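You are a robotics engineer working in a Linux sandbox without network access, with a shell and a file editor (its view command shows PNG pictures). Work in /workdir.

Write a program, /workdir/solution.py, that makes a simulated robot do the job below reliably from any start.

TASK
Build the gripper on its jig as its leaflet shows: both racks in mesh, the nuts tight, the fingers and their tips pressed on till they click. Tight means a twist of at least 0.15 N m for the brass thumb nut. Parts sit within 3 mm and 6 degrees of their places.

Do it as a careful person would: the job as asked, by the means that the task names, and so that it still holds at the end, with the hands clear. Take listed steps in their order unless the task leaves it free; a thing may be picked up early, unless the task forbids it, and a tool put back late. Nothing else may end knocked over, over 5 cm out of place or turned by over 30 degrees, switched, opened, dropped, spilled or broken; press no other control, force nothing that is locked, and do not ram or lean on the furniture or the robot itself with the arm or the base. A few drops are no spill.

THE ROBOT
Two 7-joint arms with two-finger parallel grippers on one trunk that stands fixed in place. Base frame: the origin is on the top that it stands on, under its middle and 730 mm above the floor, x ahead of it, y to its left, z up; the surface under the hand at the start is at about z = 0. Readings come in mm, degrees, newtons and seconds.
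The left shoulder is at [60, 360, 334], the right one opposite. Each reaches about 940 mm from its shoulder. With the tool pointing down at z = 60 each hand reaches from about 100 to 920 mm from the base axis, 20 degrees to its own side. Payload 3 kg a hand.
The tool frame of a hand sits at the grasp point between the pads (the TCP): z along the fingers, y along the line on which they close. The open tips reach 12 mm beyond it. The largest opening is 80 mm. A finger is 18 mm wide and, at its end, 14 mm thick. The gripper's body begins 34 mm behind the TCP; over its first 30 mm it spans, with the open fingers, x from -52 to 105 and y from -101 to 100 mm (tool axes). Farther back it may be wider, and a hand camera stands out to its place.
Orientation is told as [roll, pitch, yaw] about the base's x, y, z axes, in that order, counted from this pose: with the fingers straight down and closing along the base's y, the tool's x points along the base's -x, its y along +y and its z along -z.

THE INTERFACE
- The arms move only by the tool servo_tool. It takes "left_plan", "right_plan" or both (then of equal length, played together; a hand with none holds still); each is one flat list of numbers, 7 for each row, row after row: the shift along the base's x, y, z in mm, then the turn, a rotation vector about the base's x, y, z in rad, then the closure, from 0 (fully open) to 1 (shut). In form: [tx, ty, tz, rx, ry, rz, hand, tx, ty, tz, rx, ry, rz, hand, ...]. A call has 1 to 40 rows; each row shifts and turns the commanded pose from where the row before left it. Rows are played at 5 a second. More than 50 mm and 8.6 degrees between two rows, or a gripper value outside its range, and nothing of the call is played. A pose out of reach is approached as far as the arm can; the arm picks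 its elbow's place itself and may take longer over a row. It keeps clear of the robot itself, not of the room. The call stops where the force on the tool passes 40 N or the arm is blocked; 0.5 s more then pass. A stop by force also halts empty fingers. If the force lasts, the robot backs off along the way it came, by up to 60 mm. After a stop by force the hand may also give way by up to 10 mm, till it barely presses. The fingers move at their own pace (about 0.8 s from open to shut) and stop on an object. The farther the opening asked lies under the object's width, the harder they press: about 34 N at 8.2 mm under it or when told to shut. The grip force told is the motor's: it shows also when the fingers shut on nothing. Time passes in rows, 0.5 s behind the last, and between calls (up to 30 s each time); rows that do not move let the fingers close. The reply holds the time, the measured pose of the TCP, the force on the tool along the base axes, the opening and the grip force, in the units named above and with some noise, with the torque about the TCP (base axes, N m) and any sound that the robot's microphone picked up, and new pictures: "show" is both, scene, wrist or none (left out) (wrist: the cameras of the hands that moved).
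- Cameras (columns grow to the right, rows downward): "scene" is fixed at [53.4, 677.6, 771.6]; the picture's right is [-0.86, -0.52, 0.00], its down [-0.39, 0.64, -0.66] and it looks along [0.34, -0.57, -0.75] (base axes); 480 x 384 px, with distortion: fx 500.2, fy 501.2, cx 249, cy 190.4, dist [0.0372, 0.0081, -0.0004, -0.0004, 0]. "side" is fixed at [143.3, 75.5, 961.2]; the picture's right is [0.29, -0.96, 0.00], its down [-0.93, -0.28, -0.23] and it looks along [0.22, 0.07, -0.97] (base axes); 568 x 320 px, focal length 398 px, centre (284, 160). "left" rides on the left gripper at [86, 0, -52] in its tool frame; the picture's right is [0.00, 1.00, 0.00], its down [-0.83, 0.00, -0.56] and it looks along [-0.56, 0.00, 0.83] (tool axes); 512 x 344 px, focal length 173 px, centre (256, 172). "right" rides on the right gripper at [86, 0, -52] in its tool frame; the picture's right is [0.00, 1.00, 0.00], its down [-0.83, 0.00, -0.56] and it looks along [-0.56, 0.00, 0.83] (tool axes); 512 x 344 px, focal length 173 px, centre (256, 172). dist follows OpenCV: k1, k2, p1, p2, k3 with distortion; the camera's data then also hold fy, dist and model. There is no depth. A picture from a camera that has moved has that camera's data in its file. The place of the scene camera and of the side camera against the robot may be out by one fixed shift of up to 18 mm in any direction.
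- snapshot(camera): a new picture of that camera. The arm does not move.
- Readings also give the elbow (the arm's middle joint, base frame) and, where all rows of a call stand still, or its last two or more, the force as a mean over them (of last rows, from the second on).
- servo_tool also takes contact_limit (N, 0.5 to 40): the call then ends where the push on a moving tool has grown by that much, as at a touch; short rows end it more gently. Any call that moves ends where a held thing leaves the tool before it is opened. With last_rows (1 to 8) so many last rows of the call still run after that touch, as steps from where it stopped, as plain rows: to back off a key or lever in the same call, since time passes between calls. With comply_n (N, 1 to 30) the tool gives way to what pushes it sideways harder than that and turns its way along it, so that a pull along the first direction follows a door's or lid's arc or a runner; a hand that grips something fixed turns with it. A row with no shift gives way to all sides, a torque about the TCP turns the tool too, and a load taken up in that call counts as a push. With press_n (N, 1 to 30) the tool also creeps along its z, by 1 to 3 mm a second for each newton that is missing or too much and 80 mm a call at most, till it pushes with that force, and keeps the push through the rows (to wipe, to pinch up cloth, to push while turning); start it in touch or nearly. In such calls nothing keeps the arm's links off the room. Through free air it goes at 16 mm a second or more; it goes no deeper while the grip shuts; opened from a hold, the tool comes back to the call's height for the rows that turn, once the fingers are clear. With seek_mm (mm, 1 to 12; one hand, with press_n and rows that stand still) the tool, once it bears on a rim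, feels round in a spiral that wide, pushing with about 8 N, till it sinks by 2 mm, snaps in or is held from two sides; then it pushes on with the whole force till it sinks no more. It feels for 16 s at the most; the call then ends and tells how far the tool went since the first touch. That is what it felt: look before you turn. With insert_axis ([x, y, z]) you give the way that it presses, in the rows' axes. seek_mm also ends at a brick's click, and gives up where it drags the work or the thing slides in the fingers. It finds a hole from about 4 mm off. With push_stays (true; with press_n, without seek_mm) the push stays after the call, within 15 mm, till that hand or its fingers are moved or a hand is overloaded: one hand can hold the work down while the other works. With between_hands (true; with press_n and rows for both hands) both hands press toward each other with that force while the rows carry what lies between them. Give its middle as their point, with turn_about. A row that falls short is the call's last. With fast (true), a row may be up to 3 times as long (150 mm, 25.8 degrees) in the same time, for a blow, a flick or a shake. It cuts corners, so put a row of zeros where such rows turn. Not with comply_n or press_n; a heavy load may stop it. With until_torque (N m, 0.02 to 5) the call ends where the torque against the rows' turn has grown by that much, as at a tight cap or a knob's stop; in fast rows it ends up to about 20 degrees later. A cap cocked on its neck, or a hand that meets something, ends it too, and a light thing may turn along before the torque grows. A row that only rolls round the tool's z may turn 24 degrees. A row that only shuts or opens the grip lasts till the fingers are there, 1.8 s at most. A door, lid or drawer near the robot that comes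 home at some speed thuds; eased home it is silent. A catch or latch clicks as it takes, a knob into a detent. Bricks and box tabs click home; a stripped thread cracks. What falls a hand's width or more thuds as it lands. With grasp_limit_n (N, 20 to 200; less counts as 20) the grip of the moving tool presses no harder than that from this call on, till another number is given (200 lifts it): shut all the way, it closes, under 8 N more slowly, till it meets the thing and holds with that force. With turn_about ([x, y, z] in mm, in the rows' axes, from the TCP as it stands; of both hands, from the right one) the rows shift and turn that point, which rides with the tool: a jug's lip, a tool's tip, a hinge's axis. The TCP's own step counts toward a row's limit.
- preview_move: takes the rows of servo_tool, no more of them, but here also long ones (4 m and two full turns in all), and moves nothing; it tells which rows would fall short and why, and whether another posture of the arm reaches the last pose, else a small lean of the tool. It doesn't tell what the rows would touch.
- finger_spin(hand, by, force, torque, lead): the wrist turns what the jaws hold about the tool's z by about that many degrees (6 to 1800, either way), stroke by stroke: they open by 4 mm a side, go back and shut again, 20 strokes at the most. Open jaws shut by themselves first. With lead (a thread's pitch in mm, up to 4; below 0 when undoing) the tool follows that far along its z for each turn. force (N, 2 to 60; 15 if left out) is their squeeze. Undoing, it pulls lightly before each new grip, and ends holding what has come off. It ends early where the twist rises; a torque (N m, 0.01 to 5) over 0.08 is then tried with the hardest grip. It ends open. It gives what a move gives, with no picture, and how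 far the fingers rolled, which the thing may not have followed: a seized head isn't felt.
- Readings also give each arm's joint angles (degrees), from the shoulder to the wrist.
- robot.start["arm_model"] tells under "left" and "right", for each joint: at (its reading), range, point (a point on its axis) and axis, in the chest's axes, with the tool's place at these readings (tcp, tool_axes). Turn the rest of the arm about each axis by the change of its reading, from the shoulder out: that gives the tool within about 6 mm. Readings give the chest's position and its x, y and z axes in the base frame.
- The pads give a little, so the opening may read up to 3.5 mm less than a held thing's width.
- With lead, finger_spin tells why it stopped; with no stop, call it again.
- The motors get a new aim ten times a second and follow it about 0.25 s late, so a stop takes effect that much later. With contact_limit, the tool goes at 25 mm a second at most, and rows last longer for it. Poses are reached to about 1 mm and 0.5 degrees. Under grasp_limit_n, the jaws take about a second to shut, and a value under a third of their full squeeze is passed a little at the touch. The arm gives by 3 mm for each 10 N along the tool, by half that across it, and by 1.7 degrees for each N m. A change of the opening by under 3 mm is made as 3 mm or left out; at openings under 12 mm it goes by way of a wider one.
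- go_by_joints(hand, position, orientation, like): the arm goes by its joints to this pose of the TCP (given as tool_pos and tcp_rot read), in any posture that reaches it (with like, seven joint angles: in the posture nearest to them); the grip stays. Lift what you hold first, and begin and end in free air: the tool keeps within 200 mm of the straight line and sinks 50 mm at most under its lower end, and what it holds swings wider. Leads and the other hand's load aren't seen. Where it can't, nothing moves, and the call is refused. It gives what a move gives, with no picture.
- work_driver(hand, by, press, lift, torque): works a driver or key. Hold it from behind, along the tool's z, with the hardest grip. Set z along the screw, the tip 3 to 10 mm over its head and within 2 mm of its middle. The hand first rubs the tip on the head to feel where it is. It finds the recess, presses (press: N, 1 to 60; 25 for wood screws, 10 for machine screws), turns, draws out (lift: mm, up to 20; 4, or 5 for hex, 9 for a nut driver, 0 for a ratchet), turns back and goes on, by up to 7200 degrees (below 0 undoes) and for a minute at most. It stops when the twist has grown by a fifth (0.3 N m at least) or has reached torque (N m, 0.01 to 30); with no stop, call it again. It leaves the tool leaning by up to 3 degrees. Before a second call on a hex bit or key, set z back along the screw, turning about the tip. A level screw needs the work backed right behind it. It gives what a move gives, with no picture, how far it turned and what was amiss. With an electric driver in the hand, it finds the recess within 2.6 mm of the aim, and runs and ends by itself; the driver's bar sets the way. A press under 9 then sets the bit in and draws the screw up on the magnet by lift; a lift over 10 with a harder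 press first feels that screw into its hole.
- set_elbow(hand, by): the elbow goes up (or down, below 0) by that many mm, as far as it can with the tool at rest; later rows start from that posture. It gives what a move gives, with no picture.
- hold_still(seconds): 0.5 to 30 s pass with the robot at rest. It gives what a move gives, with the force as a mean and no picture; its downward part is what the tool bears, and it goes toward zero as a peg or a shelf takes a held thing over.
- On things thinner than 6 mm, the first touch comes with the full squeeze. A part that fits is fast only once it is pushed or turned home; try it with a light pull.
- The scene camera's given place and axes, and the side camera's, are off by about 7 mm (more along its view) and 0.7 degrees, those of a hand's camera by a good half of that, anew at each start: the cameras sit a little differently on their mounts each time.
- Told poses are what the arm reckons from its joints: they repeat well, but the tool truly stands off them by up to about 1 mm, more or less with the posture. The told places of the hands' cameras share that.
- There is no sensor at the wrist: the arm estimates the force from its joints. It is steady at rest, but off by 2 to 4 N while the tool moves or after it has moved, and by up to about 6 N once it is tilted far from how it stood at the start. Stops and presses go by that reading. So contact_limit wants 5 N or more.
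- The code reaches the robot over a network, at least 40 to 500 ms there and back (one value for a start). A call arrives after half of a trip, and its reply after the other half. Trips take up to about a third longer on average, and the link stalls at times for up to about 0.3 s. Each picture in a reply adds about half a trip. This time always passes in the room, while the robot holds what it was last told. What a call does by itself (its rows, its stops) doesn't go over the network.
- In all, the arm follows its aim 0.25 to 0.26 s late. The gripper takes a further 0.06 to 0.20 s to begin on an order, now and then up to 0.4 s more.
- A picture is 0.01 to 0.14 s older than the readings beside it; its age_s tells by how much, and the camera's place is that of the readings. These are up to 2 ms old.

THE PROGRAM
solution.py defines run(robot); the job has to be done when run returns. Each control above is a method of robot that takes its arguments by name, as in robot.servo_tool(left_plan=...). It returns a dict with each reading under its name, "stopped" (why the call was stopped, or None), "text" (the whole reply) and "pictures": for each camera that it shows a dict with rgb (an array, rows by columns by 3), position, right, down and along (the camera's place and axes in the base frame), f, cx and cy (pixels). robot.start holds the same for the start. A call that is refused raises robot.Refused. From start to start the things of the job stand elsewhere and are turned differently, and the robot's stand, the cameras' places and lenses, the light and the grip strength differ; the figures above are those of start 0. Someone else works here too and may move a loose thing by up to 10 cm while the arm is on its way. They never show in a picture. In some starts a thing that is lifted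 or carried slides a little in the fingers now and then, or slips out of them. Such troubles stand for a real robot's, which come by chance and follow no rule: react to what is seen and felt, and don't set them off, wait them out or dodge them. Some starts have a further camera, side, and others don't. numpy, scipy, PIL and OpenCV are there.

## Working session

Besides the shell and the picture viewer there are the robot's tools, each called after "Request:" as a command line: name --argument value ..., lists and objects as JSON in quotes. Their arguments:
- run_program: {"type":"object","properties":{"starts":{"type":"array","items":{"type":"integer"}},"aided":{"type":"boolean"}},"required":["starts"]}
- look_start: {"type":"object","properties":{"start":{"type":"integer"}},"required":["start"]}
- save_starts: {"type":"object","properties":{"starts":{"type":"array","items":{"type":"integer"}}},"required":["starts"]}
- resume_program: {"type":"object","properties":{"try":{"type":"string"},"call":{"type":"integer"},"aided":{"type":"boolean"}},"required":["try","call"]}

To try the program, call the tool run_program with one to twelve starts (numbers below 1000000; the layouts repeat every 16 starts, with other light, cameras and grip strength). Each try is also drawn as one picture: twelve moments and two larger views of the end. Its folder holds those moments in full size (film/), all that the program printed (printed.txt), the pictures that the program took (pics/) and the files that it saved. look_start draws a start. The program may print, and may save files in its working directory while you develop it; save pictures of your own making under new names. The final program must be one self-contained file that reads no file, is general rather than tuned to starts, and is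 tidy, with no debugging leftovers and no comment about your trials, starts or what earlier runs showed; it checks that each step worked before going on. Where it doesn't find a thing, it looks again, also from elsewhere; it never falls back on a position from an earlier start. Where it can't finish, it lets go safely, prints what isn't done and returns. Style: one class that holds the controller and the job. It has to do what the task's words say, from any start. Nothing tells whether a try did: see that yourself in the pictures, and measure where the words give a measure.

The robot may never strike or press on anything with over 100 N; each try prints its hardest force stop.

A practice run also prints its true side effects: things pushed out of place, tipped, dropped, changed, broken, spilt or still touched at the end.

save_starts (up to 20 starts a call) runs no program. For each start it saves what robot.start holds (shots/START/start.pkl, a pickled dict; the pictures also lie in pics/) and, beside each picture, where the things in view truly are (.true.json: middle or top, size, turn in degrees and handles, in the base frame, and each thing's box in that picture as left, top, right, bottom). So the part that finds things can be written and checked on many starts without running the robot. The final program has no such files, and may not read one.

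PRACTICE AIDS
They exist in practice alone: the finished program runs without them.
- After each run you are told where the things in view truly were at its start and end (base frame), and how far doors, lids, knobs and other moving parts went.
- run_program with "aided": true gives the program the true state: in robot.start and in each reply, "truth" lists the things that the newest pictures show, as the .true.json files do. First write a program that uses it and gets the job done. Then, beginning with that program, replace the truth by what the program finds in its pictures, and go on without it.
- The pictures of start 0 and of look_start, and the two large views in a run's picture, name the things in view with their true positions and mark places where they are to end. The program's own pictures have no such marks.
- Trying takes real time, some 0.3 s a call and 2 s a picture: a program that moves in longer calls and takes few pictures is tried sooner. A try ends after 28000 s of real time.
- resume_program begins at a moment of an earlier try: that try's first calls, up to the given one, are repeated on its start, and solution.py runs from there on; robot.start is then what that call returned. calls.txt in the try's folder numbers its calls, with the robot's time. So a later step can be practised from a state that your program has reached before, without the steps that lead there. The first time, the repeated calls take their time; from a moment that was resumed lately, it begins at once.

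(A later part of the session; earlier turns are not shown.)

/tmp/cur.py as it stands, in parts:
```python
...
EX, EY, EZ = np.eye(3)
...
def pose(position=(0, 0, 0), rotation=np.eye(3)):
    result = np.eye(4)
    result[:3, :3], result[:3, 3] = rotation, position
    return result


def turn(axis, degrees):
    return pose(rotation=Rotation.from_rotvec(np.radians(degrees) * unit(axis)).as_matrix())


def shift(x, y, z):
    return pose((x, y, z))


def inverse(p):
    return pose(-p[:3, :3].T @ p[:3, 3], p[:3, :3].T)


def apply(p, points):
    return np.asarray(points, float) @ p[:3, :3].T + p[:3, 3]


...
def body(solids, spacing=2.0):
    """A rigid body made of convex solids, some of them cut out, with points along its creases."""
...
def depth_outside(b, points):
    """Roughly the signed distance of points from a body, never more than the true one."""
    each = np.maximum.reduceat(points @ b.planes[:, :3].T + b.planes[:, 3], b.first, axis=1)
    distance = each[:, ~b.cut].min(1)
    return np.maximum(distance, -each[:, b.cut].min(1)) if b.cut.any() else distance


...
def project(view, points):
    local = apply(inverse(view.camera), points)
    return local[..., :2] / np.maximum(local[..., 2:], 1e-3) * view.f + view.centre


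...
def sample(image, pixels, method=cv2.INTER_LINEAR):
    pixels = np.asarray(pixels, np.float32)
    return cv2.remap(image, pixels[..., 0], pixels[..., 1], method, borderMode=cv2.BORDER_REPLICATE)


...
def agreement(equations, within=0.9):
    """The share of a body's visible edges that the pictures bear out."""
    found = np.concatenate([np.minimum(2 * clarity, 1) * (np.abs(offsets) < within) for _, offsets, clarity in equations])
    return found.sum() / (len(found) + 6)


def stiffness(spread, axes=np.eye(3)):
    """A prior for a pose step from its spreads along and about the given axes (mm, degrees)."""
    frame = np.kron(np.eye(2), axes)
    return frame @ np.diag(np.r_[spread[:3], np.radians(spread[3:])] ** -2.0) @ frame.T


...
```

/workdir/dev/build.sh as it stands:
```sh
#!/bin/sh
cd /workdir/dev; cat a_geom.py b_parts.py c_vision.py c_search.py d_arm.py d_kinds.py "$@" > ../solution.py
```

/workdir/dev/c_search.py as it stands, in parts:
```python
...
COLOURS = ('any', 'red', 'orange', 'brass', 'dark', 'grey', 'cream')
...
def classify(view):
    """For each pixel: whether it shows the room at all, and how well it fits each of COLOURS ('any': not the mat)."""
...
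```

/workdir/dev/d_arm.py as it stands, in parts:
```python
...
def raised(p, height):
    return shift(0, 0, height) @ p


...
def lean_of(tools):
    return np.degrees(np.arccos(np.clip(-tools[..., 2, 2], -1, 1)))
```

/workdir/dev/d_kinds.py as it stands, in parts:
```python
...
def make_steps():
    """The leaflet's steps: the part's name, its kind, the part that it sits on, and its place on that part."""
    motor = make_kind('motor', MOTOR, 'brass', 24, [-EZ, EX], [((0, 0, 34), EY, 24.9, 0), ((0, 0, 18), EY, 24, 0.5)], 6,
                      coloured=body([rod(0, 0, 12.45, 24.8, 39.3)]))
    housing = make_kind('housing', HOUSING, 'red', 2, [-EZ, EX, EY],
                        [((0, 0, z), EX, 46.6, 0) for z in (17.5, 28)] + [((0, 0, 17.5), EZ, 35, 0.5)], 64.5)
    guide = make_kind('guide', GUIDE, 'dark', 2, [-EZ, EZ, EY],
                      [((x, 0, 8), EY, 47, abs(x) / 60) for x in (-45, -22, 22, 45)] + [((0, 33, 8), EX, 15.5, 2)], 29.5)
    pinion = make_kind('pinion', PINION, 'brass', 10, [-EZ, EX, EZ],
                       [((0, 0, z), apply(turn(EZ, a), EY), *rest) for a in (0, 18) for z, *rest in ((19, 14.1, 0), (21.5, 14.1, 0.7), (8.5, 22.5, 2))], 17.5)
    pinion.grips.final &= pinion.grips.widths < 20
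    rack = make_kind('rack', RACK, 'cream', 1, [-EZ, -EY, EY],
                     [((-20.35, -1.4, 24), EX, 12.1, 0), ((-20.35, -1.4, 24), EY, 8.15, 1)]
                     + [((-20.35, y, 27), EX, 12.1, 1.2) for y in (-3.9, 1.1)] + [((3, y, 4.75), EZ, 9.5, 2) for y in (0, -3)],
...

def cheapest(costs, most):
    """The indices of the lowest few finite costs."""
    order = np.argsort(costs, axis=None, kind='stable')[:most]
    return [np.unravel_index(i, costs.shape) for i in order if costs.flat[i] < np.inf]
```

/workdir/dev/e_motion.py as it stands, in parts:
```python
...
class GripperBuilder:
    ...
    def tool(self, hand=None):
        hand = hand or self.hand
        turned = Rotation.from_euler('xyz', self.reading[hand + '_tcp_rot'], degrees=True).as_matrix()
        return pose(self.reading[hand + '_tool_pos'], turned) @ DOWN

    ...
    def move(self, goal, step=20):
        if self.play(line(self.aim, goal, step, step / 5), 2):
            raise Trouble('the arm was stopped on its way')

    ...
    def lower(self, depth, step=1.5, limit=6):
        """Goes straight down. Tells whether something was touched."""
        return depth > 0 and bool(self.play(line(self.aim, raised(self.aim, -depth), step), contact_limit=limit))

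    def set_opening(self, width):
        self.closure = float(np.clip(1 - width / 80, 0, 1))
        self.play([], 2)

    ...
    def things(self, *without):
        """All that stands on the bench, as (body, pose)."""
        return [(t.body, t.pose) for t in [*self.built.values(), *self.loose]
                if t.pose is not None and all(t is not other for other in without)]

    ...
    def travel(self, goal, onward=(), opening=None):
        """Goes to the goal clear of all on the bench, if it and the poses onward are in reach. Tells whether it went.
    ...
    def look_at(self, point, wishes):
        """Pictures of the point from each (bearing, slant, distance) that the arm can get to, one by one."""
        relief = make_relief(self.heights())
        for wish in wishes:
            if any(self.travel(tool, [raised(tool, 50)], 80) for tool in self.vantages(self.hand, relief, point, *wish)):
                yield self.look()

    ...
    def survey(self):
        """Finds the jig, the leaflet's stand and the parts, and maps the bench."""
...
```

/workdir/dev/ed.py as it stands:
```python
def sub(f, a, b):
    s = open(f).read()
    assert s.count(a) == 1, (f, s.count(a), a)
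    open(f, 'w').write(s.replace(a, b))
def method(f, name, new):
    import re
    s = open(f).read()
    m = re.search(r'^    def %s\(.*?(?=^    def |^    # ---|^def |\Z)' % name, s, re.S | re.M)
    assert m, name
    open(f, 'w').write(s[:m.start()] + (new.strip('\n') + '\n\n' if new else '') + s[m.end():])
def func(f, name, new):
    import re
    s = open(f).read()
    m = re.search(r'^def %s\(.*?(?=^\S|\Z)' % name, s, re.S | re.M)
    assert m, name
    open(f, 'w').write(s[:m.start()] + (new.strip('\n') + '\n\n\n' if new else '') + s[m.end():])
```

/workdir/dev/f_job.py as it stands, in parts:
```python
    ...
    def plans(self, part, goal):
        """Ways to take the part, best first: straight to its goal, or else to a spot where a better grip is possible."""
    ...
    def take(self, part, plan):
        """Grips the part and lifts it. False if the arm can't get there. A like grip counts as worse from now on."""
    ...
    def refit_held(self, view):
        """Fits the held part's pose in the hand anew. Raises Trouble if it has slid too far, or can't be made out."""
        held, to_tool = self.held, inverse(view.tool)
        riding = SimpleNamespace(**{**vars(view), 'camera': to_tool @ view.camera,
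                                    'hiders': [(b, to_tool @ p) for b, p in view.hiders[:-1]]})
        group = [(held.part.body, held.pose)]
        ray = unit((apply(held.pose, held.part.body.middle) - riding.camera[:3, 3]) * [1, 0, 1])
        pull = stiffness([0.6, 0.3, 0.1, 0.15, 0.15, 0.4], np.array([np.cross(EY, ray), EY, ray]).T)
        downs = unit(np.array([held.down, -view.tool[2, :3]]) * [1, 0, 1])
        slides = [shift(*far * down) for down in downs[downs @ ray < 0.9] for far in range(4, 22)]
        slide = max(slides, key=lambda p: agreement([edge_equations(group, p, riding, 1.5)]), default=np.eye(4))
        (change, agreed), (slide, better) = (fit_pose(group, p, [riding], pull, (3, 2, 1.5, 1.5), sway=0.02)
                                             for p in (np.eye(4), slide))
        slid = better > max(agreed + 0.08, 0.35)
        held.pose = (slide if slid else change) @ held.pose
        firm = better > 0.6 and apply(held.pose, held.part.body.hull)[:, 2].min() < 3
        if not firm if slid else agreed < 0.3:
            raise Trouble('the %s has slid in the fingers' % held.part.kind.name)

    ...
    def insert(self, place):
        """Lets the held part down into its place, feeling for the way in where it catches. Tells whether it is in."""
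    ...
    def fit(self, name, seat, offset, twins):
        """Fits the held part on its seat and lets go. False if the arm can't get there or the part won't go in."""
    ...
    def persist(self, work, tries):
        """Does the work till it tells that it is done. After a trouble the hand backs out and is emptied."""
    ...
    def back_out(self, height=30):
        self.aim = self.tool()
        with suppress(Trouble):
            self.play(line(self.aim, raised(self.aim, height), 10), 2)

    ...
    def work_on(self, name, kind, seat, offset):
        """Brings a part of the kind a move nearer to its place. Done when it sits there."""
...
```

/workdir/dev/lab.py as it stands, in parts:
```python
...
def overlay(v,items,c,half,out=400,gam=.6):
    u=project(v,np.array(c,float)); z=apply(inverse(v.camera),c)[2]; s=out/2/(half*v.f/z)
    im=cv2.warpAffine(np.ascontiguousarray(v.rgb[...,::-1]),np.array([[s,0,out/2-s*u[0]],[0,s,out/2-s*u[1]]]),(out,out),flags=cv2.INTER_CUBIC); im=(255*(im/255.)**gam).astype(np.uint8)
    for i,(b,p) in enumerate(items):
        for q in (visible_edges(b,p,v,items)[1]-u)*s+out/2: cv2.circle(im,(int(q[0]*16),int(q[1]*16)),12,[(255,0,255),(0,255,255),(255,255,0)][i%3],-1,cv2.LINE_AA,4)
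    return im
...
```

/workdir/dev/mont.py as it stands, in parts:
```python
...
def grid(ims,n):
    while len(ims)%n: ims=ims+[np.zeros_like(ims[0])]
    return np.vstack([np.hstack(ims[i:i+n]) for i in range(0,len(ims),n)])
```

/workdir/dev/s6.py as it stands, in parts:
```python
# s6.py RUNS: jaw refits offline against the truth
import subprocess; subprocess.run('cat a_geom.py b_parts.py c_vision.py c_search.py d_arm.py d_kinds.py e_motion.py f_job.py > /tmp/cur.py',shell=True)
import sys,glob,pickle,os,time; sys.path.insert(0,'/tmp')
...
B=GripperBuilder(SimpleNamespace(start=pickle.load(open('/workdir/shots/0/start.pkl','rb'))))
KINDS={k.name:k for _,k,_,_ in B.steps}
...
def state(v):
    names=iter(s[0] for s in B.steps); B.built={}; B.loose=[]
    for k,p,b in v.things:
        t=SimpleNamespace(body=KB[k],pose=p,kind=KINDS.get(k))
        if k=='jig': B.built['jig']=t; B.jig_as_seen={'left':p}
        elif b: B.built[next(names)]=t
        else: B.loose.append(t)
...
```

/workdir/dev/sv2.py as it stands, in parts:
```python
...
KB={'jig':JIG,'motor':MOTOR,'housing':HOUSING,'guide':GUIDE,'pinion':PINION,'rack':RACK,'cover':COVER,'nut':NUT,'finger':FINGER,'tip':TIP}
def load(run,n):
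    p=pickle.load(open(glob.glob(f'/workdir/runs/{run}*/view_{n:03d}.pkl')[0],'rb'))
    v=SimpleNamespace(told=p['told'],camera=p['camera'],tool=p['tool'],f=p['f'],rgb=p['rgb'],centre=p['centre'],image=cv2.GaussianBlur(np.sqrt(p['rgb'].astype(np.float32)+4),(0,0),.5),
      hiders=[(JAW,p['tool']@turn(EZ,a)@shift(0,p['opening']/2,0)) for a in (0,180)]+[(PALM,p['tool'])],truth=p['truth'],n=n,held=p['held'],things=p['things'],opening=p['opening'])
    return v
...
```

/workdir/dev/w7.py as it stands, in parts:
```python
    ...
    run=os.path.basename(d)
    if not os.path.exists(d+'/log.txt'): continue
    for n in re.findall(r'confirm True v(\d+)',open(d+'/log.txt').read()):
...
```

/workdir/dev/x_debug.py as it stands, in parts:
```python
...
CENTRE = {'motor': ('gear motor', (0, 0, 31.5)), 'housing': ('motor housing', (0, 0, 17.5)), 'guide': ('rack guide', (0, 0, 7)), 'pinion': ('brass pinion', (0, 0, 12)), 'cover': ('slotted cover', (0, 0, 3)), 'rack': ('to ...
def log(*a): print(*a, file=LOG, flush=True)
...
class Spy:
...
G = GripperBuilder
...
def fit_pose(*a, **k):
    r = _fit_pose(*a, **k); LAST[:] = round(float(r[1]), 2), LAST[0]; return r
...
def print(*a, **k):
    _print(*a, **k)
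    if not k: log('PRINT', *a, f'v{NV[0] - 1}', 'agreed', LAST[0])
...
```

View /workdir/v/a.png

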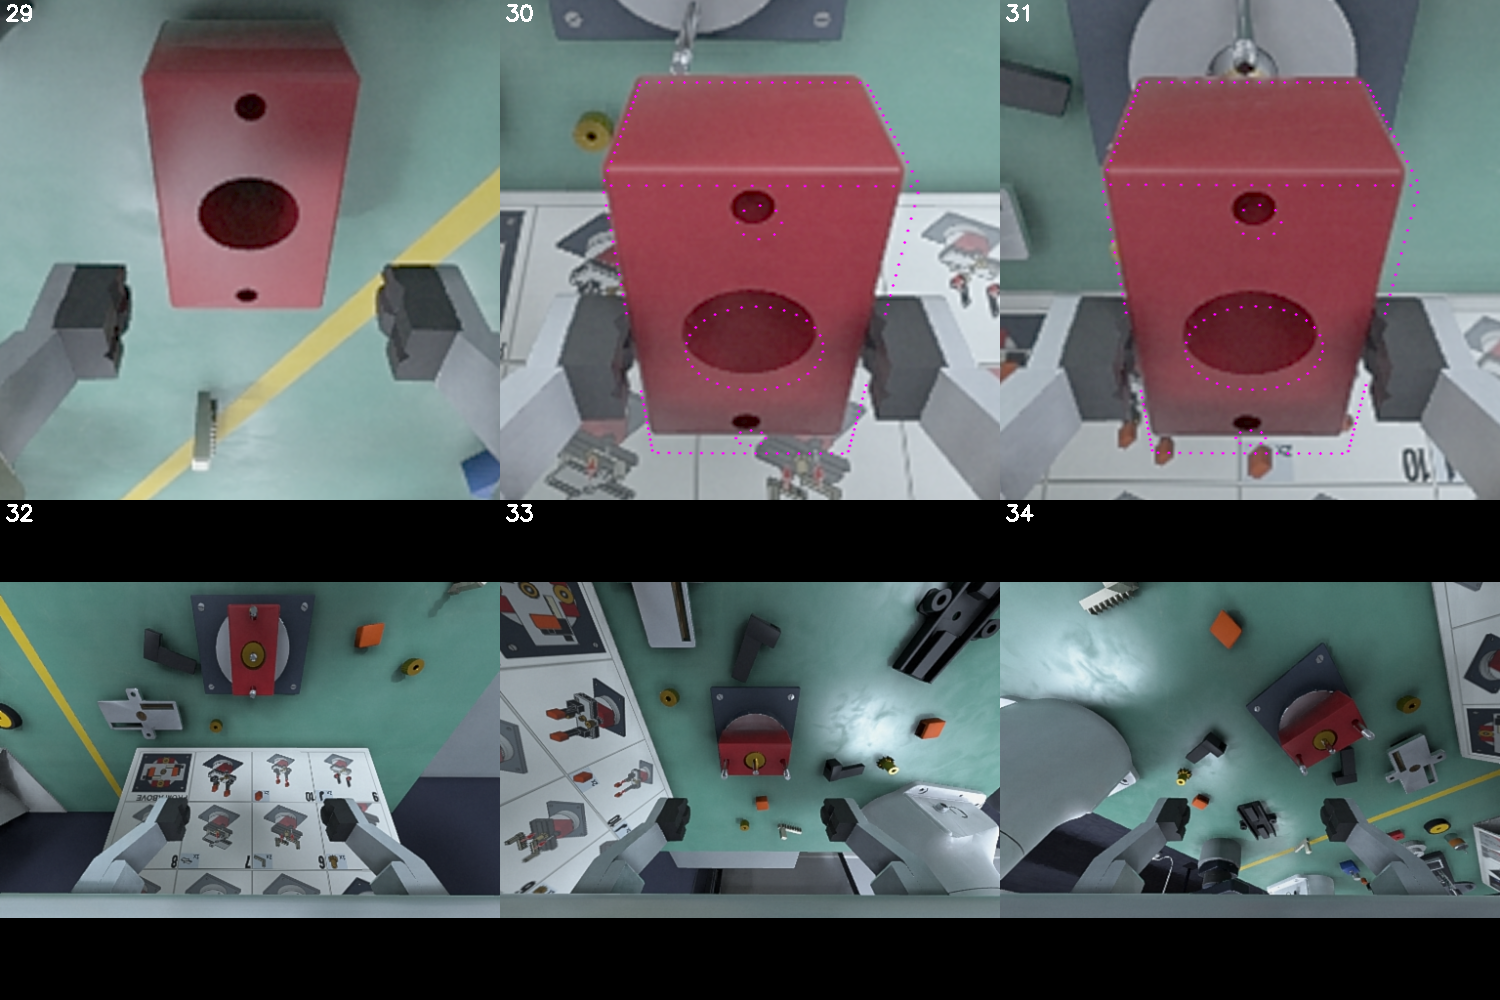

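```bash
cd /workdir/dev; cat > w8.py <<'E'
from s6 import *
import collections
S=collections.defaultdict(collections.Counter)
for d in sorted(glob.glob('/workdir/runs/0[12]*')):
    last=None
    for f in sorted(glob.glob(d+'/view_*.pkl')):
        try: p=pickle.load(open(f,'rb'))
        except Exception: continue
        h=p.get('held')
        if h and last!=h[0]:
            t=inverse(h[1]); S[h[0]][(round(t[2,3]),round(float(lean_of(t))/7.5)*7.5, round(float(12-apply(h[1],KB[h[0]].hull)[:,2].min())))]+=1
        last=h and h[0]
for k,c in S.items(): print(k,dict(c))
E
python w8.py
```

```text
motor {(44, 0.0, 31): 4, (42, 7.5, 32): 1, (43, 0.0, 32): 4, (43, 7.5, 31): 3, (43, 0.0, 31): 5, (42, 0.0, 32): 3, (43, 7.5, 32): 2}
housing {(37, 0.0, 10): 16, (38, 0.0, 9): 4, (36, 0.0, 11): 3, (37, 0.0, 11): 1, (38, 7.5, 15): 2, (38, 0.0, 10): 1}
guide {(16, 22.5, 13): 3, (17, 0.0, 9): 9, (18, 0.0, 8): 3, (17, 22.5, 12): 1, (17, 15.0, 11): 1, (17, 7.5, 13): 1, (17, 7.5, 22): 1, (17, 22.5, 13): 1, (16, 22.5, 14): 1}
pinion {(24, 0.0, 12): 4, (23, 0.0, 12): 3, (23, 0.0, 13): 2, (25, 22.5, 10): 1, (28, 15.0, 9): 4, (28, 0.0, 8): 1, (29, 7.5, 8): 1, (28, 22.5, 7): 1, (28, 22.5, 9): 1, (29, 15.0, 9): 1, (28, 15.0, 10): 1}
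rack {(24, 7.5, 20): 5, (25, 7.5, 20): 1, (33, 0.0, 10): 1, (35, 15.0, 11): 1, (28, 22.5, 17): 4, (25, 7.5, 19): 1, (24, 0.0, 20): 3, (29, 0.0, 15): 1, (33, 0.0, 11): 4, (31, 15.0, 12): 1, (30, 22.5, 12): 1, (28, 0.0, 16): 1, (33, 22.5, 11): 1, (24, 0.0, 19): 3, (31, 22.5, 12): 2, (29, 15.0, 15): 1, (33, 7.5, 11): 1, (33, 15.0, 11): 2, (23, 0.0, 20): 1, (29, 22.5, 16): 1, (27, 22.5, 17): 1, (28, 15.0, 16): 1, (34, 22.5, 12): 1, (28, 22.5, 16): 1, (33, 15.0, 10): 1, (34, 7.5, 11): 2, (28, 0.0, 15): 1}
cover {(14, 0.0, 4): 18, (14, 0.0, 5): 2, (13, 0.0, 5): 3, (15, 0.0, 3): 4, (15, 15.0, 25): 1}
nut {(21, 0.0, 7): 14, (22, 0.0, 6): 7, (16, 0.0, 12): 1, (20, 0.0, 7): 1, (20, 0.0, 8): 3, (17, 0.0, 11): 4, (21, 0.0, 6): 1, (16, 0.0, 11): 1}
finger {(31, 0.0, 42): 3, (45, 0.0, 28): 4, (45, 7.5, 29): 1, (45, 7.5, 28): 1, (54, 0.0, 19): 2, (44, 0.0, 29): 1, (46, 0.0, 27): 1, (37, 0.0, 36): 1, (31, 7.5, 43): 2, (31, 7.5, 42): 2, (31, 0.0, 43): 2, (32, 7.5, 42): 3, (49, 7.5, 25): 1, (46, 0.0, 28): 1, (32, 0.0, 42): 1, (38, 7.5, 35): 1, (39, 7.5, 35): 1}
tip {(15, 45.0, 13): 1, (17, 37.5, 14): 1, (18, 37.5, 13): 1, (12, 60.0, 13): 3, (13, 60.0, 13): 26, (13, 60.0, 12): 4, (13, 60.0, 14): 5, (18, 60.0, 13): 2, (18, 60.0, 12): 1, (17, 60.0, 13): 2, (18, 22.5, 17): 2, (17, 15.0, 18): 1, (17, 0.0, 16): 1, (18, 7.5, 17): 1, (17, 7.5, 18): 2, (12, 60.0, 14): 2}
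```

```bash
cd /workdir/dev; cat > /tmp/e2.py <<'E'
import sys; sys.path.insert(0,'/workdir/dev')
from ed import *
sub('d_kinds.py',"[((0, 0, z), EX, 46.6, 0) for z in (17.5, 28)] + [((0, 0, 17.5), EZ, 35, 0.5)]","[((0, 0, z), EX, 46.6, z // 28) for z in (17.5, 25, 28)] + [((0, 0, 17.5), EZ, 35, 0.5)]")
sub('f_job.py',"[:, 2].min() < 3\n","[:, 2].min() < (3 if held.part.kind.press else 8)\n")
sub('d_kinds.py','''def cheapest(costs, most):''','''def tumbled_poses(kind, views, middle, reach, things):
    """Poses at any tilt and height, within reach of the middle, in which a part fills what the views show in its colour."""
    b, rng = kind.body, np.random.default_rng(0)
    corner, shape = np.r_[middle[:2] - reach, 0], (reach, reach, int(middle[2] + reach) // 2)
    spots = corner + 2 * (np.moveaxis(np.indices(shape), 0, -1).reshape(reach ** 2, -1, 3) + 0.5)
    shown = sum(sample(classify(view)[..., COLOURS.index(kind.colour)], np.clip(project(view, spots), -9, 999)) for view in views)
    shown, spots = (shown.ravel() / len(views)) ** 2, spots.reshape(-1, 3)
    some = np.flatnonzero(shown > 0.2)
    for other, p in things:
        near = some[np.linalg.norm(spots[some] - apply(p, other.middle), axis=1) < other.radius]
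        for few in np.array_split(near, len(near) // 20000 + 1):
            shown[few[depth_outside(other, apply(inverse(p), spots[few])) < -0.5]] = -0.3
    cloud = rng.uniform(b.hull.min(0) - 7, b.hull.max(0) + 7, (9000, 3))
    depth = depth_outside(b, cloud)
    points = np.r_[cloud[depth_outside(kind.coloured or b, cloud) < 0][:90], cloud[(depth > 2) & (depth < 7)][:90]] - kind.centre

    def merit(turns, places):
        cells = np.int32((points @ turns.as_matrix().transpose(0, 2, 1) + places[:, None] - corner) / 2)
        values = shown[np.ravel_multi_index(cells.T, shape, mode='clip')] - (cells.T[2] < 0)
        return values[:-90].mean(0) - 0.7 * np.maximum(values[-90:], 0).mean(0)

    odds = np.maximum(shown[some], 0) ** 3
    if not odds.sum():
        return []
    places = spots[rng.choice(some, 12000, p=odds / odds.sum())]
    upright = Rotation.from_rotvec(rng.uniform(0, 7, (6000, 1)) * EZ) * Rotation.from_matrix(rng.choice(kind.rests, 6000)[:, :3, :3])
    turns = Rotation.concatenate([upright, Rotation.random(6000, random_state=0)])
    best = np.argsort(-merit(turns, places))[:60]
    for spread in np.geomspace(5, 0.7, 12):
        steps = spread * rng.normal(size=(60, 40, 6)) * (np.arange(40) > 0)[:, None]
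        best, steps = np.repeat(best, 40), steps.reshape(-1, 6)
        turns, places = Rotation.from_rotvec(steps[:, 3:] / (b.radius + 6)) * turns[best], places[best] + 0.6 * steps[:, :3]
        merits = merit(turns, places)
        best = merits.reshape(60, 40).argmax(1) + 40 * np.arange(60)
    return [pose(places[i], turns[i].as_matrix()) @ shift(*-kind.centre) for i in best[np.argsort(-merits[best])]]


def fit_tumbled(kind, views, middle, reach, things):
    """Fits a part that lies anyhow on or against the things. Returns its pose or None, and its agreement."""
    starts, fits = tumbled_poses(kind, views, middle, reach, things)[:24], [(None, 0)]
    for start in starts:
        p, agreed = fit_pose(kind.body.alone, start, views, stiffness([4, 4, 4, 8, 8, 8]), (5, 4, 3, 2, 1.5, 1.5), things)
        points = apply(p, kind.body.points)
        if points[:, 2].min() > -4 and all(np.mean(depth_outside(b, apply(inverse(q), points)) < -1.5) < 0.1 for b, q in things):
            fits.append((p, agreed))
    return max(fits, key=lambda fit: fit[1])


def cheapest(costs, most):''')
E
python /tmp/e2.py; cat > w9.py <<'E'
from s6 import *
from lab import overlay,grid
import cv2
CEN={'motor': ('gear motor', (0, 0, 31.5)), 'housing': ('motor housing', (0, 0, 17.5)), 'guide': ('rack guide', (0, 0, 7)), 'pinion': ('brass pinion', (0, 0, 12)), 'cover': ('slotted cover', (0, 0, 3)), 'rack': ('toothed rack', (0, 0, 16)), 'nut': ('brass thumb nut', (0, 0, 8)), 'finger': ('gripper finger', (0, -8.8, 31)), 'tip': ('rubber fingertip', (0, 0, 11))}
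def vs(v,k,p):
    T=[t for t in v.truth if t['name']==CEN[k][0]]
    if p is None or not T: return None
    c=apply(p,CEN[k][1]); t=min(T,key=lambda t:np.linalg.norm(c-t['centre'])); return c-t['centre'],round(np.degrees(np.arccos(p[2,2].clip(-1,1)))),t['tilt']
if __name__=='__main__':
  ims=[]
  for a in sys.argv[1:]:
    run,k,ns,*drop=a.split(':'); V=[load(run,int(n)) for n in ns.split(',')]; state(V[0])
    for name in drop: B.built.pop(name)
    t0=time.time(); p,ag=fit_tumbled(KINDS[k],V,apply(B.built['jig'].pose,(0,0,55)),110,B.things()); print(a,round(float(ag),2),vs(V[-1],k,p),f'{time.time()-t0:.1f}s')
    ims+=[overlay(v,[(KB[k],p)] if p is not None else [],apply(p,KB[k].middle) if p is not None else apply(B.built['jig'].pose,(0,0,55)),70,300) for v in (V*4)[:4]]
  cv2.imwrite('../v/a.png',grid(ims,4))
E
python w9.py 028_start55:housing:32,33,34,35 028_start58:cover:145,146,147,148 028_start58:pinion:52,55,56,58:pinion
```

```text
028_start55:housing:32,33,34,35 0.85 (array([-0.7, -1.1, -0.4]), 1, 0) 2.0s
028_start58:cover:145,146,147,148 0.68 (array([101.9, -81.3, -12.5]), 126, 15) 2.3s
028_start58:pinion:52,55,56,58:pinion 0.49 (array([-4.7,  1.6, -4.5]), 115, 88) 1.7s
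```

View /workdir/v/a.png

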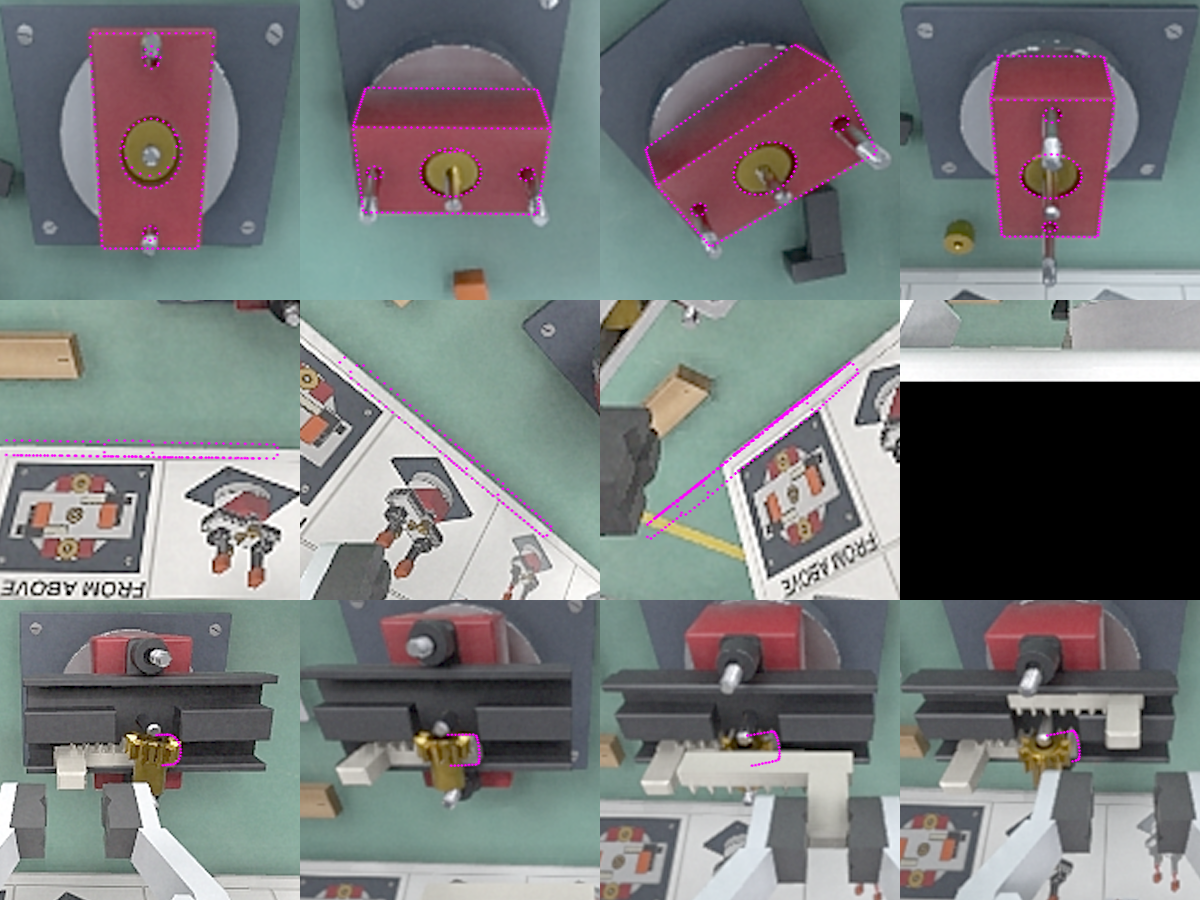

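```bash
cd /workdir/dev; cat x_resume.py; cat > x_heap.py <<'E'


# data collection: build the first N steps, then drop parts on the assembly and look round
def heap(B, N, names):
    rng = np.random.default_rng(N)
    B.survey()
    for step in B.steps[:N]: B.persist(lambda: B.work_on(*step), 5)
    jig = B.built['jig'].pose
    for name in names:
        try:
            _, kind, seat, offset = next(s for s in B.steps if s[1].name == name and s[0] not in B.built)
            part = next(p for p in B.loose if p.kind is kind and p.pose is not None)
            goal = B.places()[_]
            for plan in B.plans(part, goal):
                if B.take(part, plan): break
            else: continue
            top = max(apply(p, b.hull)[:, 2].max() for b, p in B.things())
            for tries in range(12):
                spot = np.r_[jig[:2, 3] + rng.uniform(-1, 1, 2) * [28, 40], 0]
                now = B.tool() @ B.held.pose
                place = turn(EZ, rng.uniform(-60, 60)) @ pose(rotation=now[:3, :3])
                place = shift(*(spot - apply(place, kind.centre) * [1, 1, 0])) @ place
                place = raised(place, top + 30 - apply(place, kind.body.hull)[:, 2].min())
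                if B.travel(place @ inverse(B.held.pose)): break
            B.lower(25, 3)
            B.held = None; B.set_opening(80); B.move(raised(B.aim, 60))
            views = list(B.look_at(apply(B.built['jig'].pose, (0, 0, 70)), [(180, 40, 200), (270, 40, 200), (90, 40, 200), (0, 20, 200), (225, 15, 190)]))
            log('HEAP', name, ','.join(str(v.n) for v in views), [(t['centre'], t['tilt']) for t in B.robot.truth if t['name'] == CENTRE[name][0]], jig[:2, 3])
        except Trouble as t:
            log('trouble', t); B.back_out()
def run(robot):
    spy = Spy(robot); spy.B = B = G(spy)
    k = int(robot.start['pictures']['left']['rgb'].sum()) % 3
    N, names = [(1, ['pinion', 'rack', 'nut', 'tip', 'finger', 'guide', 'housing']), (3, ['pinion', 'rack', 'nut', 'tip', 'finger', 'nut', 'rack', 'tip', 'cover']), (7, ['nut', 'tip', 'finger', 'nut', 'tip', 'finger'])][k]
    log('CASE', k)
    try: heap(B, N, names)
    except Exception: log(traceback.format_exc()); print(traceback.format_exc()[-500:])
E
./build.sh e_motion.py f_job.py x_debug.py x_heap.py
```

```text
import zlib, base64
def run(robot):
    S = pickle.loads(zlib.decompress(base64.b64decode(BLOB)))
    B = G(SimpleNamespace(start=S['start'])); spy = Spy(robot); spy.B = B; B.robot = spy
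    B.reading = robot.hold_still(seconds=0.5); B.hand = S['hand']; B.aim = B.tool(); B.closure = 1 - B.opening() / 80
    B.ground, B.mat, B.mounts = S['ground'], S['mat'], S['mounts']
    names = iter(step[0] for step in B.steps)
    for k, p, built in S['things']:
        if k == 'jig': B.built['jig'] = SimpleNamespace(body=JIG, pose=p); B.jig_as_seen = {h: p for h in SIDES}; continue
        part = next(x for x in B.loose if x.kind.name == k and x.pose is None); part.pose = p
        if built: B.built[next(names)] = B.loose.pop([x is part for x in B.loose].index(True))
    if S['done']:
        part = max(B.loose, key=lambda x: x.pose[2, 3] if x.pose is not None else -1); B.built[next(names)] = B.loose.pop([x is part for x in B.loose].index(True))
    if S['held']:
        part = next(x for x in B.loose if x.kind.name == S['held'][0] and x.pose is None); B.closure = 1.0
        B.held = SimpleNamespace(part=part, pose=S['held'][1], width=S['opening'] + 0.7, opening=S['opening'], source=None, down=EZ)
    try: experiment(B)
    except Exception: log(traceback.format_exc()); print(traceback.format_exc()[-500:])
```

Request:
run_program --starts '[56,55,58,60]' --aided true

```text
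start 56: the program ran to its end; ended at 999 s after 567 calls; force stops 0; side effects: none; picture: runs/034_start56/film.png
truly, at the start (base frame, mm): gear motor middle [393.0, -42.0, 32.0], turned 19.0 degrees; motor housing middle [461.0, 331.0, 18.0], turned 77.0 degrees; rack guide middle [343.0, 311.0, 7.0], turned -101.0 degrees; brass pinion middle [197.0, 284.0, 12.0], turned -131.0 degrees; slotted cover middle [482.0, -45.0, 15.0], turned -90.0 degrees; toothed rack middle [298.0, 425.0, 16.0], turned -49.0 degrees; toothed rack middle [316.0, 151.0, 16.0], turned -39.0 degrees; brass thumb nut middle [505.0, 120.0, 8.0], turned -95.0 degrees; gripper finger middle [425.0, -159.0, 6.0], turned -73.0 degrees; rubber fingertip middle [124.0, -95.0, 8.0], turned 67.0 degrees; brass thumb nut middle [135.0, 44.0, 8.0], turned 136.0 degrees; gripper finger middle [310.0, -4.0, 6.0], turned 7.0 degrees; rubber fingertip middle [403.0, 24.0, 8.0], turned 172.0 degrees; idler wheel middle [487.0, -280.0, 6.0], turned -90.0 degrees; can motor middle [507.0, -360.0, 20.0], turned -90.0 degrees; gripper leaflet middle [638.0, 139.0, 133.0], turned -91.0 degrees
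truly, at the end (base frame, mm): gear motor middle [397.0, 125.0, 52.0], turned -100.0 degrees; motor housing middle [397.0, 126.0, 44.0], turned -90.0 degrees; rack guide middle [396.0, 125.0, 68.0], turned -90.0 degrees; brass pinion middle [387.0, 101.0, 81.0], turned -90.0 degrees; slotted cover middle [453.0, 66.0, 18.0], turned -111.0 degrees; toothed rack middle [510.0, 35.0, 5.0], turned -155.0 degrees; toothed rack middle [417.0, 114.0, 81.0], turned -82.0 degrees; brass thumb nut middle [443.0, 96.0, 16.0], turned -117.0 degrees; gripper finger middle [425.0, -159.0, 6.0], turned -73.0 degrees; rubber fingertip middle [386.0, 140.0, 82.0], turned 57.0 degrees; brass thumb nut middle [516.0, 26.0, 8.0], turned -30.0 degrees; gripper finger middle [530.0, 134.0, 6.0], turned -76.0 degrees; rubber fingertip middle [403.0, 24.0, 8.0], turned 169.0 degrees; gripper leaflet middle [638.0, 139.0, 133.0], turned -91.0 degrees
truly, parts that move: top grey drawer unit drawer slides from 0 (shut) to 455 (open) mm: 0 at the start, 0 to 0 on the way, 0 at the end

start 55: the program ran to its end; ended at 1006 s after 795 calls; force stops 0; side effects: none; picture: runs/034_start55/film.png
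truly, at the start (base frame, mm): gear motor middle [458.0, 302.0, 32.0], turned -159.0 degrees; motor housing middle [444.0, 392.0, 18.0], turned -14.0 degrees; rack guide middle [148.0, 37.0, 7.0], turned 71.0 degrees; brass pinion middle [136.0, 222.0, 12.0], turned -44.0 degrees; slotted cover middle [432.0, 5.0, 15.0], turned -90.0 degrees; toothed rack middle [265.0, 407.0, 16.0], turned 158.0 degrees; toothed rack middle [168.0, -112.0, 16.0], turned -153.0 degrees; brass thumb nut middle [365.0, 389.0, 8.0], turned 31.0 degrees; gripper finger middle [199.0, 231.0, 6.0], turned -177.0 degrees; rubber fingertip middle [106.0, 160.0, 8.0], turned 9.0 degrees; brass thumb nut middle [452.0, 116.0, 8.0], turned 21.0 degrees; gripper finger middle [349.0, 70.0, 6.0], turned 67.0 degrees; rubber fingertip middle [331.0, 318.0, 8.0], turned -172.0 degrees; gripper leaflet middle [596.0, 175.0, 133.0], turned -90.0 degrees; idler wheel middle [437.0, -230.0, 6.0], turned -90.0 degrees
truly, at the end (base frame, mm): gear motor middle [347.0, 175.0, 52.0], turned -122.0 degrees; motor housing middle [348.0, 175.0, 44.0], turned -90.0 degrees; rack guide middle [347.0, 175.0, 68.0], turned 90.0 degrees; brass pinion middle [347.0, 175.0, 77.0], turned 33.0 degrees; slotted cover middle [347.0, 176.0, 78.0], turned -90.0 degrees; toothed rack middle [334.0, 182.0, 81.0], turned -90.0 degrees; toothed rack middle [361.0, 162.0, 81.0], turned 90.0 degrees; brass thumb nut middle [354.0, 210.0, 89.0], turned 64.0 degrees; gripper finger middle [202.0, 203.0, 9.0], turned 119.0 degrees; rubber fingertip middle [106.0, 160.0, 8.0], turned 9.0 degrees; brass thumb nut middle [339.0, 164.0, 104.0], turned -5.0 degrees; gripper finger middle [255.0, 241.0, 6.0], turned 103.0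 degrees; rubber fingertip middle [331.0, 163.0, 89.0], turned -29.0 degrees; gripper leaflet middle [596.0, 175.0, 133.0], turned -90.0 degrees
truly, parts that move: top grey drawer unit drawer slides from 0 (shut) to 455 (open) mm: 0 at the start, 0 to 0 on the way, 0 at the end

start 58: the program ran to its end; ended at 637 s after 444 calls; force stops 0; side effects: none; picture: runs/034_start58/film.png
truly, at the start (base frame, mm): gear motor middle [176.0, 268.0, 32.0], turned 98.0 degrees; motor housing middle [426.0, 300.0, 18.0], turned -152.0 degrees; rack guide middle [274.0, 186.0, 7.0], turned -174.0 degrees; brass pinion middle [362.0, -176.0, 12.0], turned 147.0 degrees; slotted cover middle [400.0, -47.0, 3.0], turned -88.0 degrees; toothed rack middle [400.0, 420.0, 16.0], turned 60.0 degrees; toothed rack middle [276.0, 86.0, 16.0], turned -85.0 degrees; brass thumb nut middle [311.0, 354.0, 8.0], turned 123.0 degrees; gripper finger middle [112.0, 129.0, 6.0], turned -79.0 degrees; rubber fingertip middle [215.0, 60.0, 8.0], turned -10.0 degrees; brass thumb nut middle [162.0, 212.0, 8.0], turned 26.0 degrees; gripper finger middle [426.0, -191.0, 6.0], turned 66.0 degrees; rubber fingertip middle [261.0, -48.0, 8.0], turned 86.0 degrees; gripper leaflet middle [644.0, 147.0, 133.0], turned -91.0 degrees; idler wheel middle [487.0, -280.0, 6.0], turned -90.0 degrees; motor bridge middle [367.0, -265.0, 5.0], turned -90.0 degrees
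truly, at the end (base frame, mm): gear motor middle [397.0, 125.0, 52.0], turned -77.0 degrees; motor housing middle [390.0, 31.0, 39.0], turned -122.0 degrees; rack guide middle [405.0, 24.0, 14.0], turned 136.0 degrees; brass pinion middle [393.0, 163.0, 38.0], turned 123.0 degrees; slotted cover middle [400.0, -47.0, 3.0], turned -88.0 degrees; toothed rack middle [513.0, 96.0, 5.0], turned 49.0 degrees; toothed rack middle [276.0, 86.0, 16.0], turned -84.0 degrees; brass thumb nut middle [446.0, -30.0, 10.0], turned -120.0 degrees; gripper finger middle [112.0, 129.0, 6.0], turned -79.0 degrees; rubber fingertip middle [287.0, 119.0, 8.0], turned 115.0 degrees; brass thumb nut middle [162.0, 212.0, 8.0], turned 26.0 degrees; gripper finger middle [318.0, 238.0, 9.0], turned 14.0 degrees; rubber fingertip middle [261.0, -48.0, 8.0], turned 86.0 degrees; gripper leaflet middle [644.0, 147.0, 133.0], turned -91.0 degrees

start 60: the program ran to its end; ended at 902 s after 546 calls; force stops 0; side effects: none; picture: runs/034_start60/film.png
truly, at the start (base frame, mm): gear motor middle [284.0, 163.0, 32.0], turned 157.0 degrees; motor housing middle [419.0, 350.0, 18.0], turned -52.0 degrees; rack guide middle [252.0, 268.0, 7.0], turned 163.0 degrees; brass pinion middle [197.0, 18.0, 12.0], turned -159.0 degrees; slotted cover middle [433.0, -132.0, 15.0], turned -90.0 degrees; toothed rack middle [288.0, -9.0, 16.0], turned -163.0 degrees; toothed rack middle [439.0, 84.0, 16.0], turned 108.0 degrees; brass thumb nut middle [195.0, -94.0, 8.0], turned 1.0 degrees; gripper finger middle [104.0, -90.0, 6.0], turned -172.0 degrees; rubber fingertip middle [134.0, 170.0, 8.0], turned -72.0 degrees; brass thumb nut middle [447.0, 154.0, 8.0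], turned -29.0 degrees; gripper finger middle [155.0, 90.0, 6.0], turned -112.0 degrees; rubber fingertip middle [250.0, 40.0, 8.0], turned -174.0 degrees; gripper leaflet middle [590.0, 62.0, 133.0], turned -90.0 degrees; idler wheel middle [437.0, -330.0, 6.0], turned -90.0 degrees
truly, at the end (base frame, mm): gear motor middle [347.0, 75.0, 52.0], turned -99.0 degrees; motor housing middle [347.0, 75.0, 44.0], turned -90.0 degrees; rack guide middle [347.0, 75.0, 68.0], turned 90.0 degrees; brass pinion middle [347.0, 75.0, 77.0], turned 90.0 degrees; slotted cover middle [346.0, 76.0, 78.0], turned 90.0 degrees; toothed rack middle [333.0, 90.0, 81.0], turned -90.0 degrees; toothed rack middle [361.0, 64.0, 81.0], turned 89.0 degrees; brass thumb nut middle [369.0, 93.0, 89.0], turned -37.0 degrees; gripper finger middle [225.0, 103.0, 11.0], turned 14.0 degrees; rubber fingertip middle [134.0, 170.0, 8.0], turned -72.0 degrees; brass thumb nut middle [354.0, 108.0, 89.0], turned 10.0 degrees; gripper finger middle [155.0, 90.0, 6.0], turned -112.0 degrees; rubber fingertip middle [335.0, 61.0, 89.0], turned -72.0 degrees; gripper leaflet middle [590.0, 62.0, 133.0], turned -90.0 degrees; motor bridge middle [317.0, -315.0, 5.0], turned -90.0 degrees
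truly, parts that move: top grey drawer unit drawer slides from 0 (shut) to 455 (open) mm: 0 at the start, 0 to 0 on the way, 0 at the end
```

```bash
cd /workdir/dev; grep -h 'HEAP\|CASE\|trouble\|Error' ../runs/034*/log.txt | cut -c1-170; cat > w10.py <<'E'
from w9 import *
import re
CASES=[]
for d in sorted(glob.glob('/workdir/runs/034*')):
    for k,ns in re.findall(r'HEAP (\w+) ([\d,]+)',open(d+'/log.txt').read()): CASES.append((os.path.basename(d),k,[int(n) for n in ns.split(',')]))
def setup(run,k,ns):
    V=[load(run,n) for n in ns]; state(V[0]); jig=B.built['jig'].pose[:3,3]
    known=[apply(t.pose,CEN[k][1]) for t in [*B.built.values(),*B.loose] if t.kind is KINDS[k]]
    T={tuple(t['centre']):t for v in V for t in v.truth if t['name']==CEN[k][0] and all(np.linalg.norm(c-t['centre'])>9 for c in known)}
    return V,[t for t in T.values() if np.abs(np.array(t['centre'])-jig)[:2].max()<100]
if __name__=='__main__':
  ims=[]
  for run,k,ns in CASES:
    V,T=setup(run,k,ns); jig=B.built['jig'].pose[:3,3]
    t0=time.time(); p,ag=fit_tumbled(KINDS[k],V,apply(B.built['jig'].pose,(0,0,55)),100,B.things())
    c=apply(p,CEN[k][1]) if p is not None else jig
    t=min(T,key=lambda t:np.linalg.norm(c-t['centre'])) if T else None
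    print(run[-2:],k,ns[0],f'{float(ag):.2f}', 'est',(c-jig).round(), p is not None and round(np.degrees(np.arccos(p[2,2].clip(-1,1)))), 'true',t and ((t['centre']-jig).round(),t['tilt']), 'OK' if t and np.linalg.norm(c-t['centre'])<4 else 'MISS' if t else '-', f'{time.time()-t0:.1f}s')
    if t:
        for v in V[:2]:
            im=overlay(v,[(KB[k],p)] if p is not None else [],np.array(t['centre']),KB[k].radius+18,200); cv2.putText(im,f'{run[-2:]} {k} {ns[0]}',(2,14),0,.5,(255,255,255),1); ims.append(im)
  cv2.imwrite('../v/a.png',grid(ims,8))
E
time python w10.py
```

```text
CASE 2
HEAP nut 70,71,72,73,74 [([354.0, 210.0, 89.0], 0), ([452.0, 116.0, 8.0], 0)] [347.1 174.2]
HEAP tip 77,78,79,80,81 [([106.0, 160.0, 8.0], 90), ([331.0, 163.0, 89.0], 90)] [347.1 174.2]
HEAP finger 84,85,86,87,88 [([202.0, 203.0, 9.0], 91), ([349.0, 70.0, 6.0], 103)] [347.1 174.2]
HEAP nut 91,92,93,94,95 [([354.0, 210.0, 89.0], 0), ([339.0, 164.0, 104.0], 0)] [347.1 174.2]
HEAP finger 98,99,100,101,102 [([202.0, 203.0, 9.0], 91), ([255.0, 241.0, 6.0], 103)] [347.1 174.2]
CASE 1
HEAP pinion 40,41,42,43,44 [([384.0, 103.0, 85.0], 45)] [397.4 124.8]
HEAP rack 50,51,52,53,54 [([427.0, 91.0, 79.0], 99), ([316.0, 151.0, 16.0], 0)] [397.4 124.8]
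HEAP nut 57,58,59,60,61 [([448.0, 100.0, 16.0], 0), ([135.0, 44.0, 8.0], 0)] [397.4 124.8]
HEAP tip 64,65,66,67,68 [([383.0, 135.0, 84.0], 37), ([403.0, 24.0, 8.0], 90)] [397.4 124.8]
HEAP finger 71,72,73,74,75 [([425.0, -159.0, 6.0], 103), ([417.0, 141.0, 84.0], 108)] [397.4 124.8]
HEAP nut 78,79,80,81,82 [([448.0, 100.0, 16.0], 0), ([516.0, 26.0, 8.0], 180)] [397.4 124.8]
HEAP rack 85,86,87,88,89 [([509.0, 42.0, 5.0], 97), ([417.0, 102.0, 85.0], 33)] [397.4 124.8]
trouble a tip is not where it was
HEAP cover 94,95,96,97,98 [([453.0, 66.0, 18.0], 21)] [397.4 124.8]
CASE 0
HEAP pinion 30,31,32,33,34 [([392.0, 164.0, 38.0], 0)] [396.4 125. ]
HEAP rack 37,38,39,40,41 [([513.0, 96.0, 5.0], 97), ([276.0, 86.0, 16.0], 0)] [396.4 125. ]
HEAP nut 44,45,46,47,48 [([445.0, -29.0, 10.0], 90), ([162.0, 212.0, 8.0], 0)] [396.4 125. ]
HEAP tip 51,52,53,54,55 [([287.0, 119.0, 8.0], 90), ([261.0, -48.0, 8.0], 90)] [396.4 125. ]
HEAP finger 58,59,60,61,62 [([112.0, 129.0, 6.0], 103), ([318.0, 238.0, 9.0], 91)] [396.4 125. ]
HEAP guide 65,66,67,68,69 [([405.0, 38.0, 25.0], 12)] [396.4 125. ]
HEAP housing 72,73,74,75,76 [([390.0, 31.0, 39.0], 1)] [396.4 125. ]
CASE 2
HEAP nut 75,76,77,78,79 [([195.0, -94.0, 8.0], 0), ([354.0, 106.0, 89.0], 0)] [346.7  74.8]
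HEAP tip 82,83,84,85,86 [([134.0, 170.0, 8.0], 90), ([335.0, 61.0, 89.0], 90)] [346.7  74.8]
HEAP finger 89,90,91,92,93 [([225.0, 103.0, 11.0], 107), ([155.0, 90.0, 6.0], 103)] [346.7  74.8]
HEAP nut 96,97,98,99,100 [([369.0, 93.0, 89.0], 180), ([354.0, 108.0, 89.0], 0)] [346.7  74.8]
trouble a tip is not where it was
trouble the arm was stopped on its way
55 nut 70 0.89 est [ 7. 36. 90.] 1 true (array([ 7., 36., 90.]), 0) OK 2.4s
55 tip 77 0.78 est [-16. -11.  89.] 87 true (array([-16., -11.,  90.]), 90) OK 2.4s
55 finger 84 0.25 est [ 24. -72.  12.] 117 true None - 2.3s
55 nut 91 0.86 est [ 7. 36. 90.] 2 true (array([ 7., 36., 90.]), 0) OK 2.3s
55 finger 98 0.80 est [-93.  66.   6.] 103 true (array([-92.,  67.,   7.]), 103) OK 2.4s
56 pinion 40 0.83 est [-13. -23.  87.] 46 true (array([-13., -22.,  86.]), 45) OK 2.0s
56 rack 50 0.70 est [ 29. -34.  81.] 101 true (array([ 30., -34.,  80.]), 99) OK 2.8s
56 nut 57 0.35 est [-16. -23.  81.] 87 true (array([ 51., -25.,  17.]), 0) MISS 2.2s
56 tip 64 0.67 est [-14.   9.  85.] 40 true (array([-14.,  10.,  85.]), 37) OK 2.1s
56 finger 71 0.35 est [13. 12. 78.] 124 true (array([20., 16., 85.]), 108) MISS 2.3s
56 nut 78 0.42 est [-14. -22.  81.] 82 true (array([ 51., -25.,  17.]), 0) MISS 2.1s
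56 rack 85 0.76 est [ 20. -24.  86.] 34 true (array([ 20., -23.,  86.]), 33) OK 2.5s
56 cover 94 0.80 est [ 56. -60.  19.] 21 true (array([ 56., -59.,  19.]), 21) OK 2.6s
58 pinion 30 0.67 est [-6. 38. 38.] 5 true (array([-4., 39., 39.]), 0) OK 1.8s
58 rack 37 0.27 est [116. -36.  17.] 5 true None - 2.4s
58 nut 44 0.48 est [-5. 39. 34.] 93 true None - 2.0s
58 tip 51 0.27 est [-104.   -6.   16.] 83 true None - 1.9s
58 finger 58 0.37 est [-96.  43.  17.] 99 true None - 2.0s
58 guide 65 0.46 est [  6. -86.  16.] 173 true (array([  9., -87.,  26.]), 12) MISS 3.3s
58 housing 72 0.54 est [ -3. -88.  34.] 89 true (array([ -6., -94.,  40.]), 1) MISS 2.1s
60 nut 75 0.88 est [ 7. 31. 89.] 2 true (array([ 7., 31., 90.]), 0) OK 2.4s
60 tip 82 0.78 est [-12. -14.  89.] 89 true (array([-12., -14.,  90.]), 90) OK 2.6s
60 finger 89 0.32 est [45. 22. 13.] 110 true None - 2.4s
60 nut 96 0.83 est [ 7. 33. 89.] 2 true (array([ 7., 33., 90.]), 0) OK 2.4s
real	1m0.380s
user	1m1.950s
sys	0m2.606s
```

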